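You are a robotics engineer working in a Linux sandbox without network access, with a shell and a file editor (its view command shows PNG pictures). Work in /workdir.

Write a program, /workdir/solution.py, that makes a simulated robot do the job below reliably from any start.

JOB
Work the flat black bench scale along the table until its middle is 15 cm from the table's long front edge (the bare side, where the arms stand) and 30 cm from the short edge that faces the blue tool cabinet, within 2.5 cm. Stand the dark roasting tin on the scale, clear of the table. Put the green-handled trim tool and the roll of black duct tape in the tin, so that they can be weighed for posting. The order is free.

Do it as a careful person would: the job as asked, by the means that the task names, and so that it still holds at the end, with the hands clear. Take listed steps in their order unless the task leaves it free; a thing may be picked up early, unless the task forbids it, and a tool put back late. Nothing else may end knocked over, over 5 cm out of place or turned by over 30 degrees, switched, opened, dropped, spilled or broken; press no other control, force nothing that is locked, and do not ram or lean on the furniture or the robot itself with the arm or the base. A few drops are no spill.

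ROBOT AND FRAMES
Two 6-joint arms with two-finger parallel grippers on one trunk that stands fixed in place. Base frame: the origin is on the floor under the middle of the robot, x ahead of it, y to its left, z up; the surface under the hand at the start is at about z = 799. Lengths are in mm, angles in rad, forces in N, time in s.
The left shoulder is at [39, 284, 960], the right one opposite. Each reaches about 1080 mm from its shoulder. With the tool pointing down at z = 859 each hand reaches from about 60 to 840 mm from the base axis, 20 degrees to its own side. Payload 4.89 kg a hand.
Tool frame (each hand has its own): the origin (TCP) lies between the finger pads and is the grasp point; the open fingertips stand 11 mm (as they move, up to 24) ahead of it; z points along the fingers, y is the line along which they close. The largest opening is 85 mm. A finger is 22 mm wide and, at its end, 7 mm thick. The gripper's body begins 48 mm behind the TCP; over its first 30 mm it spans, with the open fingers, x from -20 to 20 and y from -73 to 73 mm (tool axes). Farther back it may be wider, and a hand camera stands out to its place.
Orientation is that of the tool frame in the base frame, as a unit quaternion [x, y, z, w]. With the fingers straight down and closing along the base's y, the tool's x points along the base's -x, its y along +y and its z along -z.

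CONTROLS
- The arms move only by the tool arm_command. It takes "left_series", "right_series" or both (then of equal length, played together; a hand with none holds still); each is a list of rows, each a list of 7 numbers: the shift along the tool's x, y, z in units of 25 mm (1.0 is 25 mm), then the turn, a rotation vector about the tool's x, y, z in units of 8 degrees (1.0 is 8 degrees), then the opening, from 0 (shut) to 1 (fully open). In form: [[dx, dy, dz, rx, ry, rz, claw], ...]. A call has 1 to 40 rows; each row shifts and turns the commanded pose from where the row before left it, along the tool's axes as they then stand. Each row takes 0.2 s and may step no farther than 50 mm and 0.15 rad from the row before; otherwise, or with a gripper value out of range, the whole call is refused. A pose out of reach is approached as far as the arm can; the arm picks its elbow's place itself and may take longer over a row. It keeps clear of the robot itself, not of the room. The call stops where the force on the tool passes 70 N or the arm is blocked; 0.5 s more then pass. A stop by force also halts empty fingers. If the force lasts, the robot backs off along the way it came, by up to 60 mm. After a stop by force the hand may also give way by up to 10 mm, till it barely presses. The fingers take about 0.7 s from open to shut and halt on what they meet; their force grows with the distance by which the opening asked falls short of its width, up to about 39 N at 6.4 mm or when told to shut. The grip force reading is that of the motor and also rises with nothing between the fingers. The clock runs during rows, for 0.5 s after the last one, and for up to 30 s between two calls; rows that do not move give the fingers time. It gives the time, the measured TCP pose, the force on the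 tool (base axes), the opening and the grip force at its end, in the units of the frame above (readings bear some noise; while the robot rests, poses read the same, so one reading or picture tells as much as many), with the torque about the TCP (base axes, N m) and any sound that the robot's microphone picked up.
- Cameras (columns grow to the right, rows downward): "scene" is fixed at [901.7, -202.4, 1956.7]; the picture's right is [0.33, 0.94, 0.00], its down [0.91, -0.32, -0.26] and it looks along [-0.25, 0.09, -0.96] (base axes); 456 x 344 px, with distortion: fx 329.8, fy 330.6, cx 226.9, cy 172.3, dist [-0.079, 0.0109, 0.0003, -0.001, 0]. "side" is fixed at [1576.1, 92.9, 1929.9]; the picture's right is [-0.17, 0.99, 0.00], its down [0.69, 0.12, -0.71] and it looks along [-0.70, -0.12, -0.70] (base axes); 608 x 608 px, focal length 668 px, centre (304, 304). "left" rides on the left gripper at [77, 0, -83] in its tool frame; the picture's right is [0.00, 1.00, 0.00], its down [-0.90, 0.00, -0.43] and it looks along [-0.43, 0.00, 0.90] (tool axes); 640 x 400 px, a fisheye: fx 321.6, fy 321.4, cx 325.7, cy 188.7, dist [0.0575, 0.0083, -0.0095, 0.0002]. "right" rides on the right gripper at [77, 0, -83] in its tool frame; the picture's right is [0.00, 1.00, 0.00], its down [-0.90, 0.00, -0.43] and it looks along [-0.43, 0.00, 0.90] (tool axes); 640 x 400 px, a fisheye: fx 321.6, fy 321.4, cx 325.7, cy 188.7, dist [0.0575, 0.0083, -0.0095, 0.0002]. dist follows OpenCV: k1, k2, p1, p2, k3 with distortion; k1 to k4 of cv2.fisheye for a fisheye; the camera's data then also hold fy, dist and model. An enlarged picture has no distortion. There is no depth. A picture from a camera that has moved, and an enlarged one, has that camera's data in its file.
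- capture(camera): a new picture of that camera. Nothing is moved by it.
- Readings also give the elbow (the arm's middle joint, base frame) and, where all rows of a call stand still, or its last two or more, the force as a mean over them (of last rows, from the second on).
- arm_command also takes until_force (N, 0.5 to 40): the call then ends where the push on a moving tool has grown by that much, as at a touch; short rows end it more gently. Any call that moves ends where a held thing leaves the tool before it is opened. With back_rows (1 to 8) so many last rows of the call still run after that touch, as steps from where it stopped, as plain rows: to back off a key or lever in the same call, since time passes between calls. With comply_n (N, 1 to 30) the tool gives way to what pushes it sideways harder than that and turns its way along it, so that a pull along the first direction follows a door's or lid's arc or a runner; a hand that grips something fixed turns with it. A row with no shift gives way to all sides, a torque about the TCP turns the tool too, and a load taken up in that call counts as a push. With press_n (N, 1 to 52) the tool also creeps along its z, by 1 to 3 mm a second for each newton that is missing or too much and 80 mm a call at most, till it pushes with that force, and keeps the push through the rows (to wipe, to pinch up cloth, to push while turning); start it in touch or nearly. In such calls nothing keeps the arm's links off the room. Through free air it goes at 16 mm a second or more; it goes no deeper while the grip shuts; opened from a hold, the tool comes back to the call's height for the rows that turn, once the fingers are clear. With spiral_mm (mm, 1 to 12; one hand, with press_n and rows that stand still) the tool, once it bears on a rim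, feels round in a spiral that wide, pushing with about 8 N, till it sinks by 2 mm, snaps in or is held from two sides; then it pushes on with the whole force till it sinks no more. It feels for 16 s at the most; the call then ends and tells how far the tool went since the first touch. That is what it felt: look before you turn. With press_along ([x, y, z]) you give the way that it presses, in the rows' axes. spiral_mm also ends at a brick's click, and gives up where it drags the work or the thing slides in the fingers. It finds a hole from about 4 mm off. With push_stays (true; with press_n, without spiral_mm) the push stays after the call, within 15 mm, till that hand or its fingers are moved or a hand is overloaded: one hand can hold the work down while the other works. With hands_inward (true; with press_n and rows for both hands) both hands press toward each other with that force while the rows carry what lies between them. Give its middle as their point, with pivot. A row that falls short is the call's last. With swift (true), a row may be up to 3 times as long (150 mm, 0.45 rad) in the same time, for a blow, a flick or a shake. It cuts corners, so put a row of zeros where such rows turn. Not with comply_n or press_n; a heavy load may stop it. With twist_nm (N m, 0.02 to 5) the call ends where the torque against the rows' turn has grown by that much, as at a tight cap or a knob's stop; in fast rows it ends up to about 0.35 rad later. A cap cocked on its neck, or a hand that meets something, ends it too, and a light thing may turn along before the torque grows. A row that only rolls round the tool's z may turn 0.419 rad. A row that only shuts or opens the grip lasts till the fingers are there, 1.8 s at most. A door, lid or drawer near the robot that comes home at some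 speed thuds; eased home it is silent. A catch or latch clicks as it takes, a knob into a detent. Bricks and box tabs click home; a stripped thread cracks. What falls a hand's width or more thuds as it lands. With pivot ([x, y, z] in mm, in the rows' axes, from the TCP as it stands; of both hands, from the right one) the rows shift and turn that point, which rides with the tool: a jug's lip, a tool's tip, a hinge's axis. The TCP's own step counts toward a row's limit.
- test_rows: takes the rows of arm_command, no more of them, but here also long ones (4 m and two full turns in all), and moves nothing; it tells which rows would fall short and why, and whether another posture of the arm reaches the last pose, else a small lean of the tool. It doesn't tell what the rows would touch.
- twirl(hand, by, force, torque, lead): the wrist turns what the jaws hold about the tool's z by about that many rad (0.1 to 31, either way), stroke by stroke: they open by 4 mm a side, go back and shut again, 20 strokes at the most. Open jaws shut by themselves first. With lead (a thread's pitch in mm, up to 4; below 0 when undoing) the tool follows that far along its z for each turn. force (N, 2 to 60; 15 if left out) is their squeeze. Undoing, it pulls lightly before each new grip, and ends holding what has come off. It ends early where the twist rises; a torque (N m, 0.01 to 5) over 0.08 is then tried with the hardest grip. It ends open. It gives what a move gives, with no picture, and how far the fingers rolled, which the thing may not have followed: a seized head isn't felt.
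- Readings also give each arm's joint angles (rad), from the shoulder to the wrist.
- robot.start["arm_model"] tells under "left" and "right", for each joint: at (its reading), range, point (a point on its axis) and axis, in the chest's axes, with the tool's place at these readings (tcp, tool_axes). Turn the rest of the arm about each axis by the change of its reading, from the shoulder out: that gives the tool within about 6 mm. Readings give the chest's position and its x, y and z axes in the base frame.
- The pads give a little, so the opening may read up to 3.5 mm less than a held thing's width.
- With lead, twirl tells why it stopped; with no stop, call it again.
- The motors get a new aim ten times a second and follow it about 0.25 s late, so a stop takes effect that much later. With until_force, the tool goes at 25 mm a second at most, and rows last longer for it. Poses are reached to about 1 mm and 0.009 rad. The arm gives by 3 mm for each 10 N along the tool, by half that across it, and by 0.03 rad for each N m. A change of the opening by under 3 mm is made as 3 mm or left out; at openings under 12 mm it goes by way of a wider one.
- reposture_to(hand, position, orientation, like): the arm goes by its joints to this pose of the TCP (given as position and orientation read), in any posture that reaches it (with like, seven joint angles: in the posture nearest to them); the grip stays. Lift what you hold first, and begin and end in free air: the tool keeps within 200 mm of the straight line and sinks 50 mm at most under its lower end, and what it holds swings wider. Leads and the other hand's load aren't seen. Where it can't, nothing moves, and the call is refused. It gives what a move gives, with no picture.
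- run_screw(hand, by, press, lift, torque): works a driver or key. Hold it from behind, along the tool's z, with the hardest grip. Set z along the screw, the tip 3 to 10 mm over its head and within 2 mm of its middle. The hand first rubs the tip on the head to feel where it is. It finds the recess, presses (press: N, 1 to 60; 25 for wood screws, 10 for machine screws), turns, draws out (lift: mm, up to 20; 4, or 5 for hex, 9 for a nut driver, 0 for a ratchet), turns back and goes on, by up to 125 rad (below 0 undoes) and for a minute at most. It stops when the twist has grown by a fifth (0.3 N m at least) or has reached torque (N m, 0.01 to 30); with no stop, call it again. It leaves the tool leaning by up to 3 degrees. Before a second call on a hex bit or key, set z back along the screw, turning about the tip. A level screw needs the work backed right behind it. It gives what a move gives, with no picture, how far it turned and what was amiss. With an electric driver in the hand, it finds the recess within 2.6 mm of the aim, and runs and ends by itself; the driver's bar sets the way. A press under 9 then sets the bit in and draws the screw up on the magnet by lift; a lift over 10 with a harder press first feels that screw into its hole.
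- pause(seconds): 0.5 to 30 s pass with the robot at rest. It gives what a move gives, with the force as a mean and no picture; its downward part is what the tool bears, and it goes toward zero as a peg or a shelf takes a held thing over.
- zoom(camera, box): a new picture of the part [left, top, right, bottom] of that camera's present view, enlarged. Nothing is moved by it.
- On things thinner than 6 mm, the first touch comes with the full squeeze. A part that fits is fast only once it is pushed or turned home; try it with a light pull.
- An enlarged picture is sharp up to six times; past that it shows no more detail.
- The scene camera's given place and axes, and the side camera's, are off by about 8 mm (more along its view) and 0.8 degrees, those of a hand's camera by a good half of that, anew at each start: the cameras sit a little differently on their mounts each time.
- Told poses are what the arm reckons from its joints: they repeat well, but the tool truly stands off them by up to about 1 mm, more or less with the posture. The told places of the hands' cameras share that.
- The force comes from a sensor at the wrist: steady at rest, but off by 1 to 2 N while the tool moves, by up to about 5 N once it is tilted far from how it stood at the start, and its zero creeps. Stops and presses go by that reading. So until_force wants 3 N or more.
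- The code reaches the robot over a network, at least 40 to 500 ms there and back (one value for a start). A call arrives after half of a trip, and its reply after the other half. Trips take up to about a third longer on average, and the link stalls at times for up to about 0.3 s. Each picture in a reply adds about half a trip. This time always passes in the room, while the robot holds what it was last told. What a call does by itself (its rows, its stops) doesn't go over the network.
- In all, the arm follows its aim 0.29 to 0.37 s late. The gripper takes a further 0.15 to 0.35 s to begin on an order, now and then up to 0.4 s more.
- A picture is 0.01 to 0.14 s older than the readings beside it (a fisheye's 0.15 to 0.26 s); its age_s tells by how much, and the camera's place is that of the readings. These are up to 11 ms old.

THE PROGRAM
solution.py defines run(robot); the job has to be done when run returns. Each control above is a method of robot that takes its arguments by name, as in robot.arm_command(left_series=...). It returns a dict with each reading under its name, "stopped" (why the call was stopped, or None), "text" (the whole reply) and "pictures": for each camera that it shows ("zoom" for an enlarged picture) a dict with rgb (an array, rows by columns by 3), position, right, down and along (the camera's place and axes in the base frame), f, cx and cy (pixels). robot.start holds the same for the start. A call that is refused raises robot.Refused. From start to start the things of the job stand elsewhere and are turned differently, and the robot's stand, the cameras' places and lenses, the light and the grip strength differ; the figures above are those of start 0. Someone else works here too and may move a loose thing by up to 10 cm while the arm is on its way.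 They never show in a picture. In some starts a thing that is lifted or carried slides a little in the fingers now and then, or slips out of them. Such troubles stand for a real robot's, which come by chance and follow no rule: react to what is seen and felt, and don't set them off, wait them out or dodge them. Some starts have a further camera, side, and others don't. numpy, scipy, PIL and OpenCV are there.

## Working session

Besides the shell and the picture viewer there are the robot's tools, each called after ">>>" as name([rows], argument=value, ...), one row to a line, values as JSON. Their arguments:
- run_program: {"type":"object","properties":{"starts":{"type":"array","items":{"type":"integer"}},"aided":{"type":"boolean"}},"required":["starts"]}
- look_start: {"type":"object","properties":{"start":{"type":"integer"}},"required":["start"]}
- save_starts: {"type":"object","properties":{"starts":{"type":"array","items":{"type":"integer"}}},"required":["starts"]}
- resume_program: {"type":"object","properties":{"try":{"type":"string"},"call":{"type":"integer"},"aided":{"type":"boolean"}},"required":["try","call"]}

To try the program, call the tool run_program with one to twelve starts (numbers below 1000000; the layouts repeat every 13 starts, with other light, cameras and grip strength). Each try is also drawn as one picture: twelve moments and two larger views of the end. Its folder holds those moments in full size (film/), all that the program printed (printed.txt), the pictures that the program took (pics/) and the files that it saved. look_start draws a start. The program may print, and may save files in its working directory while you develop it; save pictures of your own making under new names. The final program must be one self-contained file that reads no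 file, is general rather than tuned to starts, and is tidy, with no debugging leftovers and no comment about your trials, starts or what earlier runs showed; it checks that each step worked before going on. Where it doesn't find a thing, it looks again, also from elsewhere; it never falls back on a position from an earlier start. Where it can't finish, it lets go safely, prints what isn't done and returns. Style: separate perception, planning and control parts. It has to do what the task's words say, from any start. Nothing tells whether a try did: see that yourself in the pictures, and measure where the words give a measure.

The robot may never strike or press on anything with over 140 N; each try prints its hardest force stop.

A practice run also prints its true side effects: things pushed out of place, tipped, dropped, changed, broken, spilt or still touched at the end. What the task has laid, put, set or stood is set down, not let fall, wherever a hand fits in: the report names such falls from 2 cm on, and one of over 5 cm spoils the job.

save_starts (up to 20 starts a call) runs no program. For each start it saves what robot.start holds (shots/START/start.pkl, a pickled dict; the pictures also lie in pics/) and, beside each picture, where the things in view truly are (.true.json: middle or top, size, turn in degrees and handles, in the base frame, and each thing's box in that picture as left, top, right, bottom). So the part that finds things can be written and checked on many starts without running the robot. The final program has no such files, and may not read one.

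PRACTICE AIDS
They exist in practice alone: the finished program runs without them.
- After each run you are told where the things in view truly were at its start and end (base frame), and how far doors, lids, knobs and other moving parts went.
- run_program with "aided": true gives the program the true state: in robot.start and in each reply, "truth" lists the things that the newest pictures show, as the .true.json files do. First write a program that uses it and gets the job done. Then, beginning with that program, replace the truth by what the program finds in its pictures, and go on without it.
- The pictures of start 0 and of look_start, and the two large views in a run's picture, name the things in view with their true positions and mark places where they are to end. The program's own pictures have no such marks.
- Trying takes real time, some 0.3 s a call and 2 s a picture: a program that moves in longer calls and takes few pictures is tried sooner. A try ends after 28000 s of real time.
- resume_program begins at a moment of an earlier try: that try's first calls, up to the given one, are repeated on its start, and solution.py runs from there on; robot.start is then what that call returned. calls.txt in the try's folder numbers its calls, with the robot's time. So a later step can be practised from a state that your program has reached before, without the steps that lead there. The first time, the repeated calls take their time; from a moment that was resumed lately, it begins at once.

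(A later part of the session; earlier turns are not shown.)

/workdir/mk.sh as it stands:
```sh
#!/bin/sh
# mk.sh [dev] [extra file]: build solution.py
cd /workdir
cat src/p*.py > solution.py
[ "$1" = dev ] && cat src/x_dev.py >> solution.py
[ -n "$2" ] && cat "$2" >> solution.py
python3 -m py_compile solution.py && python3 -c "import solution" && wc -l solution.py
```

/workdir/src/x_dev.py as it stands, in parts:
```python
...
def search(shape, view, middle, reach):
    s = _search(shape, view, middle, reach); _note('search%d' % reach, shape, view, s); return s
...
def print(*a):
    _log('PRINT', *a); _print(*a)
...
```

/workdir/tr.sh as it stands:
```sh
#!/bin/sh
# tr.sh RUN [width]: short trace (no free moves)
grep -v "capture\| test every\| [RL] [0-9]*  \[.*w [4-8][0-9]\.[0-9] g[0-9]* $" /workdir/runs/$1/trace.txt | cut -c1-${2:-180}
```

```bash
cd /workdir && ./mk.sh dev
```

```text
1467 solution.py
```

>>> run_program(starts=[0,2,3,4,5,6,7,8,9,10,12], aided=true)

```text
start 0: the program ran to its end; ended at 383 s after 195 calls; force stops 0; side effects: none; picture: runs/012_start0/film.png
truly, at the start (base frame, mm): bench scale middle [463.0, -154.0, 806.0], turned -65.0 degrees; bare table strip top [425.0, 200.0, 797.0], turned -90.0 degrees; roasting tin middle [362.0, 302.0, 822.0], turned -86.0 degrees; bench scale pan top [479.0, -146.0, 815.0], turned -65.0 degrees; trim clip tool middle [736.0, 248.0, 813.0], turned -90.0 degrees; duct tape roll middle [843.0, -449.0, 824.0], turned -90.0 degrees; bench scale tare button middle [408.0, -240.0, 816.0], slid to -0.0 (shut 0.0, open 2.0); near third captive bolt middle [700.0, -270.0, 842.0], slid to -0.0 (shut 0.0, open 10.0); near second captive bolt middle [684.0, -168.0,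 842.0], slid to -0.0 (shut 0.0, open 10.0); rail bolt middle [735.0, -255.0, 853.0], turned -90.0 degrees; rail bolt middle [720.0, -148.0, 853.0], turned -90.0 degrees; port gasket middle [747.0, -193.0, 869.0], turned -90.0 degrees; port gasket middle [762.0, -295.0, 869.0], turned -90.0 degrees; near right captive bolt middle [742.0, -366.0, 849.0], slid to -0.0 (shut 0.0, open 10.0); oil-stained paper wad middle [752.0, -293.0, 832.0]; port gasket middle [731.0, -88.0, 869.0], turned -90.0 degrees
truly, at the end (base frame, mm): bench scale middle [428.0, -296.0, 806.0], turned -65.0 degrees; bare table strip top [425.0, 200.0, 797.0], turned -90.0 degrees; roasting tin middle [452.0, -287.0, 840.0], turned -66.0 degrees; bench scale pan top [444.0, -289.0, 815.0], turned -65.0 degrees; trim clip tool middle [425.0, -295.0, 832.0], turned 157.0 degrees; duct tape roll middle [499.0, -341.0, 843.0], turned -149.0 degrees; bench scale tare button middle [373.0, -382.0, 816.0], slid to -0.0 (shut 0.0, open 2.0)
truly, parts that move: bench scale tare button slides from 0 (shut) to 2 (open) mm: -0 at the start, -0 to -0 on the way, -0 at the end; near third captive bolt slides from 0 (shut) to 10 (open) mm: -0 at the start, -0 to -0 on the way, -0 at the end; near second captive bolt slides from 0 (shut) to 10 (open) mm: -0 at the start, -0 to -0 on the way, -0 at the end; near right captive bolt slides from 0 (shut) to 10 (open) mm: -0 at the start, -0 to -0 on the way, -0 at the end; near left captive bolt slides from 0 (shut) to 10 (open) mm: -0 at the start, -0 to -0 on the way, -0 at the end; pliers handle turns from 0 (shut) to 22 (open) degrees: -0 at the start, -0 to -0 on the way, -0 at the end; lockout tail cap turns from 0 (shut) to 90 (open) degrees: 0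 at the start, 0 to 0 on the way, 0 at the end; telescopic handle slides from 0 (shut) to 70 (open) mm: -0 at the start, -0 to -0 on the way, -0 at the end
Looking again: the tin did not come to rest where it should.
Done.

start 2: the program ran to its end; ended at 328 s after 164 calls; force stops 0; side effects: none; picture: runs/012_start2/film.png
truly, at the start (base frame, mm): bench scale middle [535.0, -160.0, 806.0], turned -65.0 degrees; bare table strip top [525.0, 200.0, 797.0], turned -90.0 degrees; roasting tin middle [524.0, 417.0, 822.0], turned -92.0 degrees; bench scale pan top [551.0, -153.0, 815.0], turned -65.0 degrees; trim clip tool middle [836.0, 248.0, 813.0], turned -90.0 degrees; duct tape roll middle [943.0, -449.0, 824.0], turned -90.0 degrees; bench scale tare button middle [480.0, -246.0, 816.0], slid to -0.0 (shut 0.0, open 2.0); flashlight middle [856.0, 302.0, 817.0], turned -58.0 degrees; near left captive bolt middle [792.0, -27.0, 847.0], slid to -0.0 (shut 0.0, open 10.0); hose pliers middle [872.0, 102.0, 805.0], turned -90.0 degrees; 13 mm hex socket middle [907.0, 233.0, 813.0], turned 110.0 degrees; pliers handle middle [861.0, 84.0, 805.0], turned to -0.0 degrees (shut 0.0, open 22.0); star-drive screw middle [892.0, 171.0, 806.0], turned -163.0 degrees; star-drive screw middle [903.0, 188.0, 806.0], turned -152.0 degrees; rusty hex screw middle [899.0, 161.0, 806.0], turned -172.0 degrees; rusty hex screw middle [907.0, 152.0, 806.0], turned -171.0 degrees
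truly, at the end (base frame, mm): bench scale middle [532.0, -300.0, 806.0], turned -65.0 degrees; bare table strip top [525.0, 200.0, 797.0], turned -90.0 degrees; roasting tin middle [556.0, -292.0, 840.0], turned -65.0 degrees; bench scale pan top [549.0, -293.0, 815.0], turned -65.0 degrees; trim clip tool middle [526.0, -303.0, 832.0], turned 157.0 degrees; duct tape roll middle [602.0, -347.0, 843.0], turned -137.0 degrees; bench scale tare button middle [478.0, -387.0, 816.0], slid to -0.0 (shut 0.0, open 2.0)
truly, parts that move: bench scale tare button slides from 0 (shut) to 2 (open) mm: -0 at the start, -0 to -0 on the way, -0 at the end; near left captive bolt slides from 0 (shut) to 10 (open) mm: -0 at the start, -0 to -0 on the way, -0 at the end; pliers handle turns from 0 (shut) to 22 (open) degrees: -0 at the start, -0 to -0 on the way, -0 at the end; lockout tail cap turns from 0 (shut) to 90 (open) degrees: 0 at the start, 0 to 0 on the way, 0 at the end; flashlight button slides from 0 (shut) to 2 (open) mm: -0 at the start, -0 to -0 on the way, -0 at the end; near right captive bolt slides from 0 (shut) to 10 (open) mm: -0 at the start, -0 to -0 on the way, -0 at the end; near second captive bolt slides from 0 (shut) to 10 (open) mm: -0 at the start, -0 to -0 on the way, -0 at the end; far right captive bolt slides from 0 (shut) to 10 (open) mm: -0 at the start, -0 to -0 on the way, -0 at the end
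Done.

start 3: the program ran to its end; ended at 364 s after 186 calls; force stops 0; side effects: none; picture: runs/012_start3/film.png
truly, at the start (base frame, mm): bench scale middle [498.0, -188.0, 806.0], turned -65.0 degrees; bare table strip top [475.0, 150.0, 797.0], turned -90.0 degrees; roasting tin middle [438.0, 304.0, 822.0], turned 78.0 degrees; bench scale pan top [514.0, -180.0, 815.0], turned -65.0 degrees; trim clip tool middle [786.0, 198.0, 813.0], turned -90.0 degrees; duct tape roll middle [893.0, -499.0, 824.0], turned -90.0 degrees; near second captive bolt middle [733.0, -218.0, 842.0], slid to -0.0 (shut 0.0, open 10.0); rail bolt middle [770.0, -198.0, 853.0], turned -90.0 degrees; port gasket middle [797.0, -243.0, 869.0], turned -90.0 degrees; near third captive bolt middle [750.0, -320.0, 842.0], slid to -0.0 (shut 0.0, open 10.0); rail bolt middle [785.0, -305.0, 853.0], turned -90.0 degrees; near left captive bolt middle [742.0, -77.0, 847.0], slid to -0.0 (shut 0.0, open 10.0); bench scale tare button middle [443.0, -274.0, 816.0], slid to -0.0 (shut 0.0, open 2.0); port gasket middle [781.0, -138.0, 869.0], turned -90.0 degrees; flashlight middle [806.0, 252.0, 817.0], turned -58.0 degrees; port gasket middle [812.0, -345.0, 869.0], turned -90.0 degrees
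truly, at the end (base frame, mm): bench scale middle [482.0, -352.0, 806.0], turned -65.0 degrees; bare table strip top [475.0, 150.0, 797.0], turned -90.0 degrees; roasting tin middle [505.0, -341.0, 840.0], turned 115.0 degrees; bench scale pan top [498.0, -344.0, 815.0], turned -65.0 degrees; trim clip tool middle [477.0, -351.0, 832.0], turned 157.0 degrees; duct tape roll middle [550.0, -396.0, 843.0], turned -47.0 degrees; bench scale tare button middle [428.0, -438.0, 816.0], slid to -0.0 (shut 0.0, open 2.0)
truly, parts that move: near second captive bolt slides from 0 (shut) to 10 (open) mm: -0 at the start, -0 to -0 on the way, -0 at the end; near third captive bolt slides from 0 (shut) to 10 (open) mm: -0 at the start, -0 to -0 on the way, -0 at the end; near left captive bolt slides from 0 (shut) to 10 (open) mm: -0 at the start, -0 to -0 on the way, -0 at the end; bench scale tare button slides from 0 (shut) to 2 (open) mm: -0 at the start, -0 to -0 on the way, -0 at the end; pliers handle turns from 0 (shut) to 22 (open) degrees: -0 at the start, -0 to -0 on the way, -0 at the end; lockout tail cap turns from 0 (shut) to 90 (open) degrees: 0 at the start, 0 to 0 on the way, 0 at the end; near right captive bolt slides from 0 (shut) to 10 (open) mm: -0 at the start, -0 to -0 on the way, -0 at the end; far right captive bolt slides from 0 (shut) to 10 (open) mm: -0 at the start, -0 to -0 on the way, -0 at the end
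Done.

start 4: the program ran to its end; ended at 331 s after 163 calls; force stops 0; side effects: none; picture: runs/012_start4/film.png
truly, at the start (base frame, mm): bench scale middle [485.0, -106.0, 806.0], turned -65.0 degrees; bare table strip top [475.0, 250.0, 797.0], turned -90.0 degrees; roasting tin middle [502.0, 404.0, 822.0], turned 84.0 degrees; bench scale pan top [501.0, -98.0, 815.0], turned -65.0 degrees; trim clip tool middle [786.0, 298.0, 813.0], turned -90.0 degrees; duct tape roll middle [893.0, -399.0, 824.0], turned -90.0 degrees; bench scale tare button middle [430.0, -192.0, 816.0], slid to -0.0 (shut 0.0, open 2.0); rail bolt middle [770.0, -98.0, 853.0], turned -90.0 degrees; port gasket middle [797.0, -143.0, 869.0], turned -90.0 degrees; rail bolt middle [785.0, -205.0, 853.0], turned -90.0 degrees; port gasket middle [781.0, -38.0, 869.0], turned -90.0 degrees; port gasket middle [812.0, -245.0, 869.0], turned -90.0 degrees; oil-stained paper wad middle [802.0, -243.0, 832.0]; near right captive bolt middle [792.0, -316.0, 849.0], slid to -0.0 (shut 0.0, open 10.0); intake manifold middle [823.0, -128.0, 835.0], turned -90.0 degrees; port gasket middle [850.0, -93.0, 869.0], turned -90.0 degrees
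truly, at the end (base frame, mm): bench scale middle [482.0, -248.0, 806.0], turned -65.0 degrees; bare table strip top [475.0, 250.0, 797.0], turned -90.0 degrees; roasting tin middle [501.0, -243.0, 840.0], turned 113.0 degrees; bench scale pan top [498.0, -241.0, 815.0], turned -65.0 degrees; trim clip tool middle [473.0, -251.0, 832.0], turned 156.0 degrees; duct tape roll middle [549.0, -299.0, 843.0], turned -31.0 degrees
truly, parts that move: bench scale tare button slides from 0 (shut) to 2 (open) mm: -0 at the start, -0 to -0 on the way, -0 at the end; near right captive bolt slides from 0 (shut) to 10 (open) mm: -0 at the start, -0 to -0 on the way, -0 at the end; pliers handle turns from 0 (shut) to 22 (open) degrees: -0 at the start, -0 to -0 on the way, -0 at the end; far left captive bolt slides from 0 (shut) to 10 (open) mm: -0 at the start, -0 to -0 on the way, -0 at the end; telescopic handle slides from 0 (shut) to 70 (open) mm: -0 at the start, -0 to -0 on the way, -0 at the end; flashlight button slides from 0 (shut) to 2 (open) mm: -0 at the start, -0 to -0 on the way, -0 at the end; near third captive bolt slides from 0 (shut) to 10 (open) mm: -0 at the start, -0 to -0 on the way, -0 at the end; far right captive bolt slides from 0 (shut) to 10 (open) mm: -0 at the start, -0 to -0 on the way, -0 at the end
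Done.

start 5: the program ran to its end; ended at 318 s after 161 calls; force stops 0; side effects: none; picture: runs/012_start5/film.png
truly, at the start (base frame, mm): bench scale middle [480.0, -138.0, 806.0], turned -65.0 degrees; bare table strip top [475.0, 200.0, 797.0], turned -90.0 degrees; roasting tin middle [474.0, 366.0, 822.0], turned -53.0 degrees; bench scale pan top [496.0, -130.0, 815.0], turned -65.0 degrees; trim clip tool middle [786.0, 248.0, 813.0], turned -90.0 degrees; duct tape roll middle [893.0, -449.0, 824.0], turned -90.0 degrees; bench scale tare button middle [425.0, -224.0, 816.0], slid to -0.0 (shut 0.0, open 2.0); flashlight middle [806.0, 302.0, 817.0], turned -58.0 degrees; near second captive bolt middle [734.0, -168.0, 842.0], slid to -0.0 (shut 0.0, open 10.0); near third captive bolt middle [750.0, -270.0, 842.0], slid to -0.0 (shut 0.0, open 10.0); rail bolt middle [770.0, -148.0, 853.0], turned -90.0 degrees; port gasket middle [797.0, -193.0, 869.0], turned -90.0 degrees; rail bolt middle [785.0, -255.0, 853.0], turned -90.0 degrees; port gasket middle [781.0, -88.0, 869.0], turned -90.0 degrees; 13 mm hex socket middle [857.0, 233.0, 813.0], turned 110.0 degrees; star-drive screw middle [842.0, 171.0, 806.0], turned -163.0 degrees
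truly, at the end (base frame, mm): bench scale middle [480.0, -301.0, 806.0], turned -66.0 degrees; bare table strip top [475.0, 200.0, 797.0], turned -90.0 degrees; roasting tin middle [502.0, -291.0, 840.0], turned -67.0 degrees; bench scale pan top [497.0, -293.0, 815.0], turned -66.0 degrees; trim clip tool middle [472.0, -300.0, 832.0], turned 156.0 degrees; duct tape roll middle [547.0, -347.0, 843.0], turned -16.0 degrees; bench scale tare button middle [425.0, -386.0, 816.0], slid to -0.0 (shut 0.0, open 2.0)
truly, parts that move: bench scale tare button slides from 0 (shut) to 2 (open) mm: -0 at the start, -0 to -0 on the way, -0 at the end; near second captive bolt slides from 0 (shut) to 10 (open) mm: -0 at the start, -0 to -0 on the way, -0 at the end; near third captive bolt slides from 0 (shut) to 10 (open) mm: -0 at the start, -0 to -0 on the way, -0 at the end; pliers handle turns from 0 (shut) to 22 (open) degrees: -0 at the start, -0 to -0 on the way, -0 at the end; near left captive bolt slides from 0 (shut) to 10 (open) mm: -0 at the start, -0 to -0 on the way, -0 at the end; lockout tail cap turns from 0 (shut) to 90 (open) degrees: 0 at the start, 0 to 0 on the way, 0 at the end; flashlight button slides from 0 (shut) to 2 (open) mm: -0 at the start, -0 to -0 on the way, -0 at the end; far right captive bolt slides from 0 (shut) to 10 (open) mm: -0 at the start, -0 to -0 on the way, -0 at the end
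Done.

start 6: the program ran to its end; ended at 371 s after 185 calls; force stops 0; side effects: none; picture: runs/012_start6/film.png
truly, at the start (base frame, mm): bench scale middle [500.0, -100.0, 806.0], turned -65.0 degrees; bare table strip top [475.0, 250.0, 797.0], turned -90.0 degrees; roasting tin middle [474.0, 522.0, 822.0], turned -109.0 degrees; bench scale pan top [516.0, -92.0, 815.0], turned -65.0 degrees; trim clip tool middle [786.0, 298.0, 813.0], turned -90.0 degrees; duct tape roll middle [819.0, -476.0, 824.0], turned 168.0 degrees; flashlight middle [806.0, 352.0, 817.0], turned -57.0 degrees; bench scale tare button middle [445.0, -186.0, 816.0], slid to -0.0 (shut 0.0, open 2.0); 13 mm hex socket middle [857.0, 283.0, 813.0], turned 110.0 degrees; star-drive screw middle [842.0, 221.0, 806.0], turned -163.0 degrees; hose pliers middle [822.0, 152.0, 805.0], turned -90.0 degrees; pliers handle middle [811.0, 134.0, 805.0], turned to -0.0 degrees (shut 0.0, open 22.0); star-drive screw middle [853.0, 238.0, 806.0], turned -152.0 degrees; rusty hex screw middle [849.0, 211.0, 806.0], turned -172.0 degrees; near left captive bolt middle [742.0, 23.0, 847.0], slid to -0.0 (shut 0.0, open 10.0); rusty hex screw middle [856.0, 202.0, 806.0], turned -171.0 degrees
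truly, at the end (base frame, mm): bench scale middle [481.0, -249.0, 806.0], turned -65.0 degrees; bare table strip top [475.0, 250.0, 797.0], turned -90.0 degrees; roasting tin middle [502.0, -239.0, 840.0], turned -64.0 degrees; bench scale pan top [497.0, -241.0, 815.0], turned -65.0 degrees; trim clip tool middle [474.0, -249.0, 832.0], turned 159.0 degrees; duct tape roll middle [549.0, -287.0, 843.0], turned -178.0 degrees
truly, parts that move: bench scale tare button slides from 0 (shut) to 2 (open) mm: -0 at the start, -0 to -0 on the way, -0 at the end; pliers handle turns from 0 (shut) to 22 (open) degrees: -0 at the start, -0 to -0 on the way, -0 at the end; near left captive bolt slides from 0 (shut) to 10 (open) mm: -0 at the start, -0 to -0 on the way, -0 at the end; far left captive bolt slides from 0 (shut) to 10 (open) mm: -0 at the start, -0 to -0 on the way, -0 at the end; telescopic handle slides from 0 (shut) to 70 (open) mm: -0 at the start, -0 to -0 on the way, -0 at the end; flashlight button slides from 0 (shut) to 2 (open) mm: -0 at the start, -0 to -0 on the way, -0 at the end; near third captive bolt slides from 0 (shut) to 10 (open) mm: -0 at the start, -0 to -0 on the way, -0 at the end; far right captive bolt slides from 0 (shut) to 10 (open) mm: -0 at the start, -0 to -0 on the way, -0 at the end
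Done.

start 7: the program ran to its end; ended at 312 s after 161 calls; force stops 0; side effects: none; picture: runs/012_start7/film.png
truly, at the start (base frame, mm): bench scale middle [487.0, -191.0, 806.0], turned -65.0 degrees; bare table strip top [475.0, 150.0, 797.0], turned -90.0 degrees; roasting tin middle [521.0, 346.0, 822.0], turned 91.0 degrees; bench scale pan top [503.0, -183.0, 815.0], turned -65.0 degrees; trim clip tool middle [786.0, 198.0, 813.0], turned -90.0 degrees; duct tape roll middle [817.0, -579.0, 824.0], turned -9.0 degrees; near third captive bolt middle [750.0, -320.0, 842.0], slid to -0.0 (shut 0.0, open 10.0); near second captive bolt middle [733.0, -218.0, 842.0], slid to -0.0 (shut 0.0, open 10.0); rail bolt middle [785.0, -305.0, 853.0], turned -90.0 degrees; port gasket middle [797.0, -243.0, 869.0], turned -90.0 degrees; port gasket middle [812.0, -345.0, 869.0], turned -90.0 degrees; rail bolt middle [770.0, -198.0, 853.0], turned -90.0 degrees; bench scale tare button middle [432.0, -277.0, 816.0], slid to -0.0 (shut 0.0, open 2.0); near right captive bolt middle [792.0, -416.0, 849.0], slid to -0.0 (shut 0.0, open 10.0); oil-stained paper wad middle [802.0, -343.0, 832.0]; port gasket middle [781.0, -138.0, 869.0], turned -90.0 degrees
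truly, at the end (base frame, mm): bench scale middle [481.0, -353.0, 806.0], turned -65.0 degrees; bare table strip top [475.0, 150.0, 797.0], turned -90.0 degrees; roasting tin middle [505.0, -346.0, 840.0], turned 115.0 degrees; bench scale pan top [497.0, -345.0, 815.0], turned -65.0 degrees; trim clip tool middle [478.0, -357.0, 832.0], turned 158.0 degrees; duct tape roll middle [553.0, -401.0, 843.0], turned -12.0 degrees; bench scale tare button middle [426.0, -439.0, 816.0], slid to -0.0 (shut 0.0, open 2.0)
truly, parts that move: near third captive bolt slides from 0 (shut) to 10 (open) mm: -0 at the start, -0 to -0 on the way, -0 at the end; near second captive bolt slides from 0 (shut) to 10 (open) mm: -0 at the start, -0 to -0 on the way, -0 at the end; bench scale tare button slides from 0 (shut) to 2 (open) mm: -0 at the start, -0 to -0 on the way, -0 at the end; near right captive bolt slides from 0 (shut) to 10 (open) mm: -0 at the start, -0 to -0 on the way, -0 at the end; near left captive bolt slides from 0 (shut) to 10 (open) mm: -0 at the start, -0 to -0 on the way, -0 at the end; pliers handle turns from 0 (shut) to 22 (open) degrees: -0 at the start, -0 to -0 on the way, -0 at the end; lockout tail cap turns from 0 (shut) to 90 (open) degrees: 0 at the start, 0 to 0 on the way, 0 at the end; far right captive bolt slides from 0 (shut) to 10 (open) mm: -0 at the start, -0 to -0 on the way, -0 at the end
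Done.

start 8: the program ran to its end; ended at 408 s after 198 calls; force stops 0; side effects: none; picture: runs/012_start8/film.png
truly, at the start (base frame, mm): bench scale middle [542.0, -211.0, 806.0], turned -65.0 degrees; bare table strip top [525.0, 150.0, 797.0], turned -90.0 degrees; roasting tin middle [522.0, 245.0, 822.0], turned 52.0 degrees; bench scale pan top [558.0, -204.0, 815.0], turned -65.0 degrees; trim clip tool middle [836.0, 198.0, 813.0], turned -90.0 degrees; duct tape roll middle [921.0, -548.0, 824.0], turned 92.0 degrees; near right captive bolt middle [842.0, -416.0, 849.0], slid to -0.0 (shut 0.0, open 10.0); bench scale tare button middle [487.0, -297.0, 816.0], slid to -0.0 (shut 0.0, open 2.0); rail bolt middle [835.0, -305.0, 853.0], turned -90.0 degrees; port gasket middle [862.0, -345.0, 869.0], turned -90.0 degrees; dust cap middle [804.0, -478.0, 811.0], turned -90.0 degrees; oil-stained paper wad middle [852.0, -343.0, 832.0]; near second captive bolt middle [783.0, -218.0, 842.0], slid to -0.0 (shut 0.0, open 10.0); port gasket middle [847.0, -243.0, 869.0], turned -90.0 degrees; rail bolt middle [820.0, -198.0, 853.0], turned -90.0 degrees; port gasket middle [916.0, -297.0, 869.0], turned -90.0 degrees
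truly, at the end (base frame, mm): bench scale middle [534.0, -351.0, 806.0], turned -65.0 degrees; bare table strip top [525.0, 150.0, 797.0], turned -90.0 degrees; roasting tin middle [558.0, -341.0, 840.0], turned 113.0 degrees; bench scale pan top [550.0, -344.0, 815.0], turned -65.0 degrees; trim clip tool middle [529.0, -350.0, 832.0], turned 155.0 degrees; duct tape roll middle [605.0, -397.0, 843.0], turned 78.0 degrees; bench scale tare button middle [479.0, -437.0, 816.0], slid to -0.0 (shut 0.0, open 2.0)
truly, parts that move: near right captive bolt slides from 0 (shut) to 10 (open) mm: -0 at the start, -0 to -0 on the way, -0 at the end; bench scale tare button slides from 0 (shut) to 2 (open) mm: -0 at the start, -0 to -0 on the way, -0 at the end; near second captive bolt slides from 0 (shut) to 10 (open) mm: -0 at the start, -0 to -0 on the way, -0 at the end; near left captive bolt slides from 0 (shut) to 10 (open) mm: -0 at the start, -0 to -0 on the way, -0 at the end; lockout tail cap turns from 0 (shut) to 90 (open) degrees: 0 at the start, 0 to 0 on the way, 0 at the end; pliers handle turns from 0 (shut) to 22 (open) degrees: -0 at the start, -0 to -0 on the way, -0 at the end; near third captive bolt slides from 0 (shut) to 10 (open) mm: -0 at the start, -0 to -0 on the way, -0 at the end; far right captive bolt slides from 0 (shut) to 10 (open) mm: -0 at the start, -0 to -0 on the way, -0 at the end
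Done.

start 9: the program ran to its end; ended at 350 s after 162 calls; force stops 0; side effects: none; picture: runs/012_start9/film.png
truly, at the start (base frame, mm): bench scale middle [512.0, -136.0, 806.0], turned -65.0 degrees; bare table strip top [475.0, 200.0, 797.0], turned -90.0 degrees; roasting tin middle [447.0, 204.0, 822.0], turned -85.0 degrees; bench scale pan top [528.0, -129.0, 815.0], turned -65.0 degrees; trim clip tool middle [786.0, 248.0, 813.0], turned -90.0 degrees; duct tape roll middle [855.0, -489.0, 824.0], turned 173.0 degrees; bench scale tare button middle [457.0, -222.0, 816.0], slid to -0.0 (shut 0.0, open 2.0); near third captive bolt middle [750.0, -270.0, 842.0], slid to -0.0 (shut 0.0, open 10.0); rail bolt middle [785.0, -255.0, 853.0], turned -90.0 degrees; near right captive bolt middle [792.0, -366.0, 849.0], slid to -0.0 (shut 0.0, open 10.0); port gasket middle [812.0, -295.0, 869.0], turned -90.0 degrees; near second captive bolt middle [734.0, -168.0, 842.0], slid to -0.0 (shut 0.0, open 10.0); dust cap middle [754.0, -428.0, 811.0], turned -90.0 degrees; flashlight middle [806.0, 302.0, 817.0], turned -58.0 degrees; port gasket middle [797.0, -193.0, 869.0], turned -90.0 degrees; oil-stained paper wad middle [802.0, -293.0, 832.0]
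truly, at the end (base frame, mm): bench scale middle [481.0, -301.0, 806.0], turned -65.0 degrees; bare table strip top [475.0, 200.0, 797.0], turned -90.0 degrees; roasting tin middle [505.0, -290.0, 840.0], turned -66.0 degrees; bench scale pan top [498.0, -293.0, 815.0], turned -65.0 degrees; trim clip tool middle [476.0, -299.0, 832.0], turned 157.0 degrees; duct tape roll middle [551.0, -343.0, 843.0], turned 143.0 degrees; bench scale tare button middle [426.0, -387.0, 816.0], slid to -0.0 (shut 0.0, open 2.0)
truly, parts that move: bench scale tare button slides from 0 (shut) to 2 (open) mm: -0 at the start, -0 to -0 on the way, -0 at the end; near third captive bolt slides from 0 (shut) to 10 (open) mm: -0 at the start, -0 to -0 on the way, -0 at the end; near right captive bolt slides from 0 (shut) to 10 (open) mm: -0 at the start, -0 to -0 on the way, -0 at the end; near second captive bolt slides from 0 (shut) to 10 (open) mm: -0 at the start, -0 to -0 on the way, -0 at the end; near left captive bolt slides from 0 (shut) to 10 (open) mm: -0 at the start, -0 to -0 on the way, -0 at the end; pliers handle turns from 0 (shut) to 22 (open) degrees: -0 at the start, -0 to -0 on the way, -0 at the end; lockout tail cap turns from 0 (shut) to 90 (open) degrees: 0 at the start, 0 to 0 on the way, 0 at the end; flashlight button slides from 0 (shut) to 2 (open) mm: -0 at the start, -0 to -0 on the way, -0 at the end
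Done.

start 10: the program ran to its end; ended at 318 s after 169 calls; force stops 0; side effects: none; picture: runs/012_start10/film.png
truly, at the start (base frame, mm): bench scale middle [561.0, -158.0, 806.0], turned -65.0 degrees; bare table strip top [525.0, 200.0, 797.0], turned -90.0 degrees; roasting tin middle [570.0, 180.0, 822.0], turned -86.0 degrees; bench scale pan top [577.0, -151.0, 815.0], turned -65.0 degrees; trim clip tool middle [836.0, 248.0, 813.0], turned -90.0 degrees; duct tape roll middle [943.0, -449.0, 824.0], turned -90.0 degrees; bench scale tare button middle [506.0, -244.0, 816.0], slid to -0.0 (shut 0.0, open 2.0); rail bolt middle [820.0, -148.0, 853.0], turned -90.0 degrees; rail bolt middle [835.0, -255.0, 853.0], turned -90.0 degrees; port gasket middle [847.0, -193.0, 869.0], turned -90.0 degrees; port gasket middle [862.0, -295.0, 869.0], turned -90.0 degrees; port gasket middle [831.0, -88.0, 869.0], turned -90.0 degrees; oil-stained paper wad middle [852.0, -293.0, 832.0]
truly, at the end (base frame, mm): bench scale middle [528.0, -298.0, 806.0], turned -65.0 degrees; bare table strip top [525.0, 200.0, 797.0], turned -90.0 degrees; roasting tin middle [549.0, -288.0, 840.0], turned -65.0 degrees; bench scale pan top [544.0, -291.0, 815.0], turned -65.0 degrees; trim clip tool middle [519.0, -296.0, 832.0], turned 158.0 degrees; duct tape roll middle [594.0, -340.0, 843.0], turned -137.0 degrees; bench scale tare button middle [473.0, -385.0, 816.0], slid to -0.0 (shut 0.0, open 2.0)
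truly, parts that move: bench scale tare button slides from 0 (shut) to 2 (open) mm: -0 at the start, -0 to -0 on the way, -0 at the end; pliers handle turns from 0 (shut) to 22 (open) degrees: -0 at the start, -0 to -0 on the way, -0 at the end; lockout tail cap turns from 0 (shut) to 90 (open) degrees: 0 at the start, 0 to 0 on the way, 0 at the end; flashlight button slides from 0 (shut) to 2 (open) mm: -0 at the start, -0 to -0 on the way, -0 at the end; near second captive bolt slides from 0 (shut) to 10 (open) mm: -0 at the start, -0 to -0 on the way, -0 at the end; far right captive bolt slides from 0 (shut) to 10 (open) mm: -0 at the start, -0 to -0 on the way, -0 at the end; near right captive bolt slides from 0 (shut) to 10 (open) mm: -0 at the start, -0 to -0 on the way, -0 at the end; near third captive bolt slides from 0 (shut) to 10 (open) mm: -0 at the start, -0 to -0 on the way, -0 at the end
Done.

start 12: the program ran to its end; ended at 309 s after 164 calls; force stops 0; side effects: none; picture: runs/012_start12/film.png
truly, at the start (base frame, mm): bench scale middle [569.0, -196.0, 806.0], turned -65.0 degrees; bare table strip top [525.0, 150.0, 797.0], turned -90.0 degrees; roasting tin middle [533.0, 234.0, 822.0], turned -80.0 degrees; bench scale pan top [585.0, -189.0, 815.0], turned -65.0 degrees; trim clip tool middle [836.0, 198.0, 813.0], turned -90.0 degrees; duct tape roll middle [943.0, -499.0, 824.0], turned -90.0 degrees; near third captive bolt middle [800.0, -320.0, 842.0], slid to -0.0 (shut 0.0, open 10.0); port gasket middle [862.0, -345.0, 869.0], turned -90.0 degrees; near right captive bolt middle [842.0, -416.0, 849.0], slid to -0.0 (shut 0.0, open 10.0); rail bolt middle [835.0, -305.0, 853.0], turned -90.0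 degrees; port gasket middle [847.0, -243.0, 869.0], turned -90.0 degrees; dust cap middle [804.0, -478.0, 811.0], turned -90.0 degrees; oil-stained paper wad middle [852.0, -343.0, 832.0]; bench scale tare button middle [514.0, -282.0, 816.0], slid to -0.0 (shut 0.0, open 2.0); rail bolt middle [820.0, -198.0, 853.0], turned -90.0 degrees; port gasket middle [916.0, -297.0, 869.0], turned -90.0 degrees
truly, at the end (base frame, mm): bench scale middle [532.0, -353.0, 806.0], turned -66.0 degrees; bare table strip top [525.0, 150.0, 797.0], turned -90.0 degrees; roasting tin middle [552.0, -341.0, 840.0], turned -68.0 degrees; bench scale pan top [549.0, -346.0, 815.0], turned -66.0 degrees; trim clip tool middle [521.0, -351.0, 832.0], turned 155.0 degrees; duct tape roll middle [596.0, -396.0, 843.0], turned -136.0 degrees; bench scale tare button middle [476.0, -439.0, 816.0], slid to -0.0 (shut 0.0, open 2.0)
truly, parts that move: near third captive bolt slides from 0 (shut) to 10 (open) mm: -0 at the start, -0 to -0 on the way, -0 at the end; near right captive bolt slides from 0 (shut) to 10 (open) mm: -0 at the start, -0 to -0 on the way, -0 at the end; bench scale tare button slides from 0 (shut) to 2 (open) mm: -0 at the start, -0 to -0 on the way, -0 at the end; near left captive bolt slides from 0 (shut) to 10 (open) mm: -0 at the start, -0 to -0 on the way, -0 at the end; lockout tail cap turns from 0 (shut) to 90 (open) degrees: 0 at the start, 0 to 0 on the way, 0 at the end; pliers handle turns from 0 (shut) to 22 (open) degrees: -0 at the start, -0 to -0 on the way, -0 at the end; near second captive bolt slides from 0 (shut) to 10 (open) mm: -0 at the start, -0 to -0 on the way, -0 at the end; far right captive bolt slides from 0 (shut) to 10 (open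) mm: -0 at the start, -0 to -0 on the way, -0 at the end
Done.
```

```bash
cd /workdir && ./tr.sh 012_start0 185 | awk '/search30 tin/{f=1} f' | head -60
```

```text
 146.8     search30 tin (362.1 301.8 846.8 y-176.0 t0.2) fit 0.94 seen 1.00 TRUE [362.0, 302.0, 822.0] y-86.0 t0 z[797.0, 847.0]
 153.6     confirm d0.8 tin (362.9 301.7 846.9 y4.0 t0.1) fit 0.63 seen 0.63 TRUE [362.0, 302.0, 822.0] y-86.0 t0 z[797.0, 847.0]
 160.8 #82 L 26 uf4.0 [448.5, 397.4, 833.9] y-86 l14 F [0.3, 1.7, 0.7] T [-0.2, 0.04, 0.06] w 46.5 g0 
 161.9     confirm d0.3 tin (363.2 301.6 846.2 y4.3 t0.5) fit 0.75 seen 0.51 TRUE [362.0, 302.0, 822.0] y-86.0 t0 z[797.0, 847.0]
 163.9 #85 L 1  [448.2, 397.3, 833.7] y-86 l14 F [0.9, 1.3, 0.1] T [-0.32, 0.37, 0.01] w 11.5 g37 
 170.1     confirm d1.3 tin (364.2 302.0 847.0 y3.9 t0.3) fit 0.97 seen 0.42 TRUE [363.0, 302.0, 822.0] y-86.0 t0 z[797.0, 847.0]
 177.3 #90 R 26 uf4.0 [278.6, 205.3, 834.4] y-86 l14 F [0.5, -0.5, 0.3] T [0.05, 0.06, 0.05] w 45.8 g0 
 178.4     confirm d0.6 tin (364.3 301.4 846.2 y4.1 t0.2) fit 0.85 seen 0.32 TRUE [363.0, 302.0, 822.0] y-86.0 t0 z[797.0, 847.0]
 180.2 #93 R 1  [278.7, 205.2, 834.0] y-86 l15 F [-0.2, -1.0, 0.2] T [0.13, -0.27, 0.05] w 11.5 g37 
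 186.5 #94 L 28  [497.4, -167.2, 874.9] y-65 l15 F [3.3, 4.2, -2.4] T [-0.64, 0.31, 0.05] w 11.5 g39 
 186.5 #94 R 28  [404.3, -407.5, 874.4] y-64 l15 F [-2.6, -1.5, -3.1] T [0.08, -0.15, 0.59] w 10.5 g36 
 187.7     confirm d0.9 scale (428.6 -295.9 813.6 y24.9 t0.3) fit 1.00 seen 0.28 TRUE [428.0, -296.0, 806.0] y-65.0 t0 z[797.0, 815.0]
 189.5 #97 L 13 uf6.5 [497.5, -167.6, 871.0] y-66 l15 F [0.9, 2.8, 0.0] T [-0.39, 0.14, 0.07] w 11.2 g39 stopped in row 5 (left hand): the force on the tool changed 
 189.5 #97 R 13 uf6.5 [404.0, -408.0, 868.3] y-64 l14 F [-1.4, -1.3, -4.0] T [-0.32, -0.01, 0.3] w 10.5 g36 stopped in row 5 (left hand): the force on the tool changed 
 189.5 PRINT Looking again: the tin did not come to rest where it should.
 195.0 #98 L 24  [407.5, 424.1, 879.3] y-65 l14 F [8.1, 10.9, -1.2] T [-0.3, 0.24, 0.46] w 11.5 g39 
 195.0 #98 R 24  [322.5, 181.6, 878.0] y-65 l14 F [-8.0, -9.8, -4.4] T [-0.18, -0.13, 0.67] w 11.2 g36 
 197.8 #99 L 19 uf6.5 [408.2, 424.0, 855.2] y-64 l15 F [1.9, 1.3, 0.2] T [-0.22, 0.24, 0.06] w 11.2 g39 stopped in row 11 (left hand): the force on the tool changed
 197.8 #99 R 19 uf6.5 [322.2, 181.9, 853.4] y-64 l14 F [-1.1, 0.1, -4.3] T [-0.29, 0.02, 0.49] w 10.8 g36 stopped in row 11 (left hand): the force on the tool changed
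 208.7     search30 scale (428.3 -296.7 813.8 y24.7 t0.2) fit 1.00 seen 1.00 TRUE [428.0, -296.0, 806.0] y-65.0 t0 z[797.0, 815.0]
 215.7     search30 tin (360.4 286.4 847.1 y26.7 t0.3) fit 0.95 seen 0.97 TRUE [360.0, 287.0, 822.0] y-63.0 t0 z[797.0, 847.0]
 220.4     confirm d0.9 tin (361.3 286.4 847.1 y26.5 t0.2) fit 0.67 seen 0.62 TRUE [360.0, 287.0, 822.0] y-63.0 t0 z[797.0, 847.0]
 227.5 #115 L 26 uf4.0 [403.5, 408.3, 833.1] y-63 l14 F [0.3, 1.3, -0.3] T [-0.18, 0.06, 0.05] w 45.8 g0 
 228.6     confirm d0.5 tin (361.5 286.8 846.3 y27.0 t0.5) fit 0.74 seen 0.49 TRUE [360.0, 287.0, 822.0] y-63.0 t0 z[797.0, 847.0]
 230.4 #118 L 1  [403.4, 408.2, 832.9] y-63 l14 F [-0.9, 0.8, 0.2] T [-0.37, 0.36, -0.12] w 11.5 g38 
 237.1     confirm d1.8 tin (363.0 286.9 847.3 y26.6 t0.4) fit 0.80 seen 0.44 TRUE [362.0, 288.0, 822.0] y-63.0 t0 z[797.0, 847.0]
 244.2 #123 R 26 uf4.0 [321.0, 165.3, 833.2] y-64 l14 F [-0.2, 0.5, 0.6] T [-0.07, -0.04, 0.0] w 45.5 g0 
 245.4     confirm d0.5 tin (363.3 286.6 846.5 y26.7 t0.4) fit 0.88 seen 0.31 TRUE [362.0, 288.0, 822.0] y-63.0 t0 z[797.0, 847.0]
 248.2 #126 R 1  [320.6, 165.3, 833.1] y-64 l15 F [1.9, 1.9, 0.7] T [0.18, -0.29, 0.0] w 11.5 g37 
 254.0 #127 L 25  [497.5, -166.7, 871.2] y-66 l14 F [-3.4, -0.7, -3.9] T [-0.34, -0.01, -0.35] w 10.5 g36 
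 254.0 #127 R 25  [405.9, -406.2, 878.3] y-66 l15 F [3.3, 2.9, -1.8] T [0.36, -0.17, -0.12] w 12.2 g35 
 255.1     confirm d1.0 scale (428.6 -295.8 813.9 y25.0 t0.2) fit 1.00 seen 0.27 TRUE [428.0, -296.0, 806.0] y-65.0 t0 z[797.0, 815.0]
 258.2 #130 L 11 uf6.5 [497.5, -167.2, 847.3] y-66 l14 F [-1.7, 0.4, -2.0] T [-0.27, -0.09, -0.24] w 10.5 g36 stopped in row 11 (left hand): the force on the tool changed
 258.2 #130 R 11 uf6.5 [405.5, -406.8, 852.4] y-66 l14 F [2.1, 1.4, -2.6] T [0.15, 0.02, -0.07] w 12.2 g36 stopped in row 11 (left hand): the force on the tool changed
 270.2     search30 tin (451.8 -287.4 865.1 y23.8 t0.5) fit 0.90 seen 0.95 TRUE [452.0, -287.0, 840.0] y-66.0 t0 z[815.0, 865.0]
 270.2     search30 scale (428.0 -296.4 814.8 y24.7 t0.1) fit 1.00 seen 0.34 TRUE [428.0, -296.0, 806.0] y-65.0 t0 z[797.0, 815.0]
 279.4     search30 trim tool (683.6 216.2 815.6 y31.6 t0.1) fit 0.98 seen 0.79 TRUE [736.0, 248.0, 813.0] y-90.0 t2 z[794.0, 832.0]
 286.0     confirm d0.4 trim tool (683.4 215.9 815.7 y31.5 t0.1) fit 0.94 seen 1.00 TRUE [736.0, 248.0, 813.0] y-90.0 t2 z[794.0, 832.0]
 293.4 #147 L 27 uf4.0 [663.0, 203.3, 825.7] y32 l0 F [0.2, 0.4, -0.5] T [-0.07, 0.03, 0.01] w 49.3 g0 
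 294.5     confirm d0.4 trim tool (683.0 215.6 815.8 y31.6 t0.2) fit 0.87 seen 0.65 TRUE [736.0, 248.0, 813.0] y-90.0 t2 z[794.0, 832.0]
 296.8 #150 L 1  [663.0, 203.3, 825.9] y32 l0 F [0.3, 0.3, 0.0] T [-0.04, 0.07, 0.02] w 33.9 g39 
 298.3 #151 L 4  [662.2, 203.5, 918.3] y32 l0 F [-0.1, 0.3, -2.3] T [-0.07, 0.01, -0.02] w 33.9 g39 
 299.5     held trim tool (681.8 215.3 908.1 y31.9 t2.4) fit 0.90 seen 0.57 TRUE [735.0, 248.0, 905.0] y-90.0 t2 z[886.0, 924.0]
 299.5         moved in hand [-1.1 -0.2  0.3] [0.8 2.3 0.3]
 308.1 #154 L 36  [413.6, -212.7, 915.7] y-81 l2 F [0.4, 0.6, -2.0] T [-0.04, 0.07, -0.01] w 34.3 g38 
 309.2     held trim tool (418.3 -238.8 901.3 y-81.0 t5.3) fit 0.88 seen 0.68 TRUE [427.0, -299.0, 897.0] y157.0 t5 z[870.0, 924.0]
 309.2         moved in hand [ 3.4  0.7 -5.3] [-0.7  5.1  0.1]
 309.2     confirm d1.6 tin (453.3 -287.0 865.0 y23.9 t0.1) fit 0.70 seen 0.43 TRUE [452.0, -287.0, 840.0] y-66.0 t0 z[815.0, 865.0]
 311.3 #157 L 2  [411.5, -207.8, 919.9] y-82 l7 F [0.3, 0.2, -1.8] T [0.0, 0.05, -0.01] w 34.3 g39 
 317.4 #158 L 29 uf4.0 [412.2, -206.8, 847.6] y-82 l7 F [-0.1, 0.1, -0.7] T [-0.04, -0.03, 0.02] w 34.3 g39 stopped in row 27 (left hand): the force on the tool changed
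 318.6     held trim tool (416.6 -231.6 833.8 y-81.5 t0.5) fit 0.75 seen 0.72 TRUE [425.0, -295.0, 832.0] y157.0 t3 z[811.0, 853.0]
 318.6         moved in hand [-2.7  0.2 -2. ] [-0.5  0.  -0. ]
 331.9     search30 tin (451.9 -287.4 864.9 y23.8 t0.5) fit 0.90 seen 0.95 TRUE [452.0, -287.0, 840.0] y-66.0 t0 z[815.0, 865.0]
 331.9     search30 scale (428.0 -296.4 814.6 y24.8 t0.1) fit 1.00 seen 0.34 TRUE [428.0, -296.0, 806.0] y-65.0 t0 z[797.0, 815.0]
 331.9     search30 trim tool (416.0 -234.3 834.4 y-81.6 t0.3) fit 0.91 seen 1.00 TRUE [425.0, -295.0, 832.0] y157.0 t2 z[813.0, 851.0]
 337.4     search30 tape (842.3 -449.6 851.1 y-0.0 t0.1) fit 1.00 seen 1.00 TRUE [843.0, -449.0, 824.0] y-90.0 t0 z[800.0, 849.0]
 343.8     confirm d0.6 tape (842.5 -450.0 850.9 y165.0 t0.1) fit 0.91 seen 0.79 TRUE [843.0, -449.0, 824.0] y-90.0 t0 z[800.0, 849.0]
 350.4 #176 R 23 uf4.0 [796.7, -437.5, 840.6] y75 l0 F [0.1, 0.3, 1.0] T [-0.04, 0.01, 0.03] w 42.7 g0 
 351.5     confirm d0.6 tape (842.7 -449.5 850.9 y165.0 t0.1) fit 0.79 seen 0.63 TRUE [843.0, -449.0, 824.0] y-90.0 t0 z[800.0, 849.0]
 353.9 #179 R 1  [796.7, -437.5, 840.6] y75 l0 F [-1.6, 0.0, 2.2] T [0.05, 0.06, 0.01] w 21.3 g39 
```

```bash
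cd /workdir && cat > stats.py <<'E'
import sys,re,glob,collections
rows=collections.defaultdict(list)
for pat in sys.argv[1:]:
  for d in sorted(glob.glob(f'runs/{pat}')):
    for l in open(d+'/trace.txt'):
        m=re.search(r'(search\d+|held|confirm)( d[\d.]+)? (scale|tin|tape|trim tool|table.s corner) \((.*?)\) fit ([\d.]+) seen ([\d.]+)',l)
        if m: rows[(m[1],m[3])].append((float(m[5]),float(m[6]),d[5:],l.split()[0],m[2] or ''))
        if 'PRINT' in l and 'Done' not in l: print(d[5:],l.strip()[:150])
for k,v in sorted(rows.items()):
    print(k,len(v),'fit',[(a[0],a[2][4:].replace('start',''),a[3]) for a in sorted(v)[:4]])
    print('        seen',[(a[1],a[2][4:].replace('start',''),a[3]) for a in sorted(v,key=lambda a:a[1])[:3]], 'd', sorted([float(a[4][2:]) for a in v if a[4]])[-4:])
E
python3 stats.py '012_*' '011_*'
```

```text
012_start0 189.5 PRINT Looking again: the tin did not come to rest where it should.
011_start1 264.6 PRINT Looking again: the trim tool slipped out of the fingers.
011_start11 76.0 PRINT Looking again: the scale is no longer where it was seen.
('confirm', 'scale') 94 fit [(0.35, '11', '76.0'), (0.7, '11', '66.6'), (0.7, '12', '66.8'), (0.74, '0', '67.5')]
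        seen [(0.25, '3', '236.4'), (0.26, '3', '76.8'), (0.26, '3', '134.8')] d [1.9, 2.0, 2.1, 2.2]
('confirm', 'tape') 26 fit [(0.57, '4', '299.0'), (0.71, '3', '333.2'), (0.71, '9', '315.7'), (0.75, '10', '287.5')]
        seen [(0.62, '12', '280.2'), (0.62, '7', '283.5'), (0.63, '0', '351.5')] d [1.9, 1.9, 2.0, 2.6]
('confirm', 'tin') 90 fit [(0.51, '4', '169.6'), (0.54, '6', '159.9'), (0.6, '6', '232.4'), (0.61, '1', '202.8')]
        seen [(0.24, '3', '343.4'), (0.27, '12', '178.4'), (0.27, '3', '229.0')] d [2.6, 2.6, 2.9, 3.3]
('confirm', 'trim tool') 28 fit [(0.86, '6', '279.6'), (0.86, '11', '291.7'), (0.87, '0', '294.5'), (0.87, '8', '293.4')]
        seen [(0.56, '12', '226.2'), (0.58, '1', '255.4'), (0.61, '7', '230.7')] d [0.5, 0.5, 0.8, 0.8]
('held', 'tape') 39 fit [(0.73, '4', '303.9'), (0.75, '3', '337.9'), (0.78, '5', '291.9'), (0.8, '10', '297.7')]
        seen [(0.48, '2', '315.9'), (0.49, '0', '370.5'), (0.49, '12', '284.6')] d []
('held', 'trim tool') 40 fit [(0.75, '0', '318.6'), (0.79, '6', '304.3'), (0.79, '1', '312.3'), (0.79, '4', '257.8')]
        seen [(0.49, '12', '231.3'), (0.5, '12', '240.8'), (0.5, '12', '249.5')] d []
('search190', 'scale') 1 fit [(1.0, '11', '79.8')]
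        seen [(0.85, '11', '79.8')] d []
('search30', 'scale') 98 fit [(0.52, '11', '79.8'), (0.9, '11', '62.9'), (0.9, '0', '63.8'), (0.9, '10', '68.7')]
        seen [(0.31, '4', '218.3'), (0.31, '11', '270.1'), (0.32, '4', '279.6')] d []
('search30', 'tape') 27 fit [(0.3, '8', '337.7'), (0.97, '6', '323.4'), (0.98, '7', '271.1'), (1.0, '3', '359.7')]
        seen [(0.65, '8', '337.7'), (0.97, '3', '359.7'), (0.98, '7', '308.2')] d []
('search30', 'tin') 58 fit [(0.88, '4', '326.8'), (0.88, '2', '219.4'), (0.88, '2', '277.8'), (0.88, '10', '154.2')]
        seen [(0.9, '2', '323.1'), (0.91, '12', '305.0'), (0.91, '4', '326.8')] d []
('search30', 'trim tool') 40 fit [(0.88, '7', '308.2'), (0.88, '10', '313.8'), (0.89, '0', '377.7'), (0.89, '10', '267.7')]
        seen [(0.78, '9', '236.6'), (0.79, '0', '279.4'), (0.79, '10', '217.5')] d []
('search300', "table's corner") 27 fit [(0.65, '10', '56.7'), (0.97, '9', '52.2'), (0.97, '7', '55.2'), (0.97, '9', '62.1')]
        seen [(0.81, '12', '55.2'), (0.81, '2', '58.6'), (0.82, '10', '62.7')] d []
('search350', 'tape') 4 fit [(0.24, '8', '350.6'), (0.3, '8', '337.7'), (0.36, '8', '342.6'), (1.0, '8', '358.5')]
        seen [(0.68, '8', '337.7'), (0.93, '8', '358.5'), (1.0, '8', '342.6')] d []
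('search420', 'scale') 13 fit [(0.93, '11', '45.6'), (0.98, '0', '46.3'), (0.99, '12', '46.0'), (0.99, '3', '45.8')]
        seen [(0.76, '10', '47.5'), (0.77, '9', '52.2'), (0.78, '2', '49.3')] d []
('search420', 'tape') 14 fit [(0.35, '8', '60.6'), (0.97, '8', '60.6'), (0.98, '6', '58.4'), (1.0, '7', '55.2')]
        seen [(0.59, '8', '60.6'), (0.78, '7', '55.2'), (0.88, '3', '55.2')] d []
('search420', 'tin') 13 fit [(0.74, '10', '62.7'), (0.81, '12', '55.2'), (0.85, '6', '58.4'), (0.85, '4', '58.0')]
        seen [(0.74, '10', '62.7'), (0.81, '12', '55.2'), (0.81, '6', '58.4')] d []
('search420', 'trim tool') 13 fit [(0.86, '12', '55.2'), (0.88, '8', '60.6'), (0.89, '2', '58.6'), (0.9, '7', '55.2')]
        seen [(1.0, '0', '55.6'), (1.0, '10', '62.7'), (1.0, '12', '55.2')] d []
```

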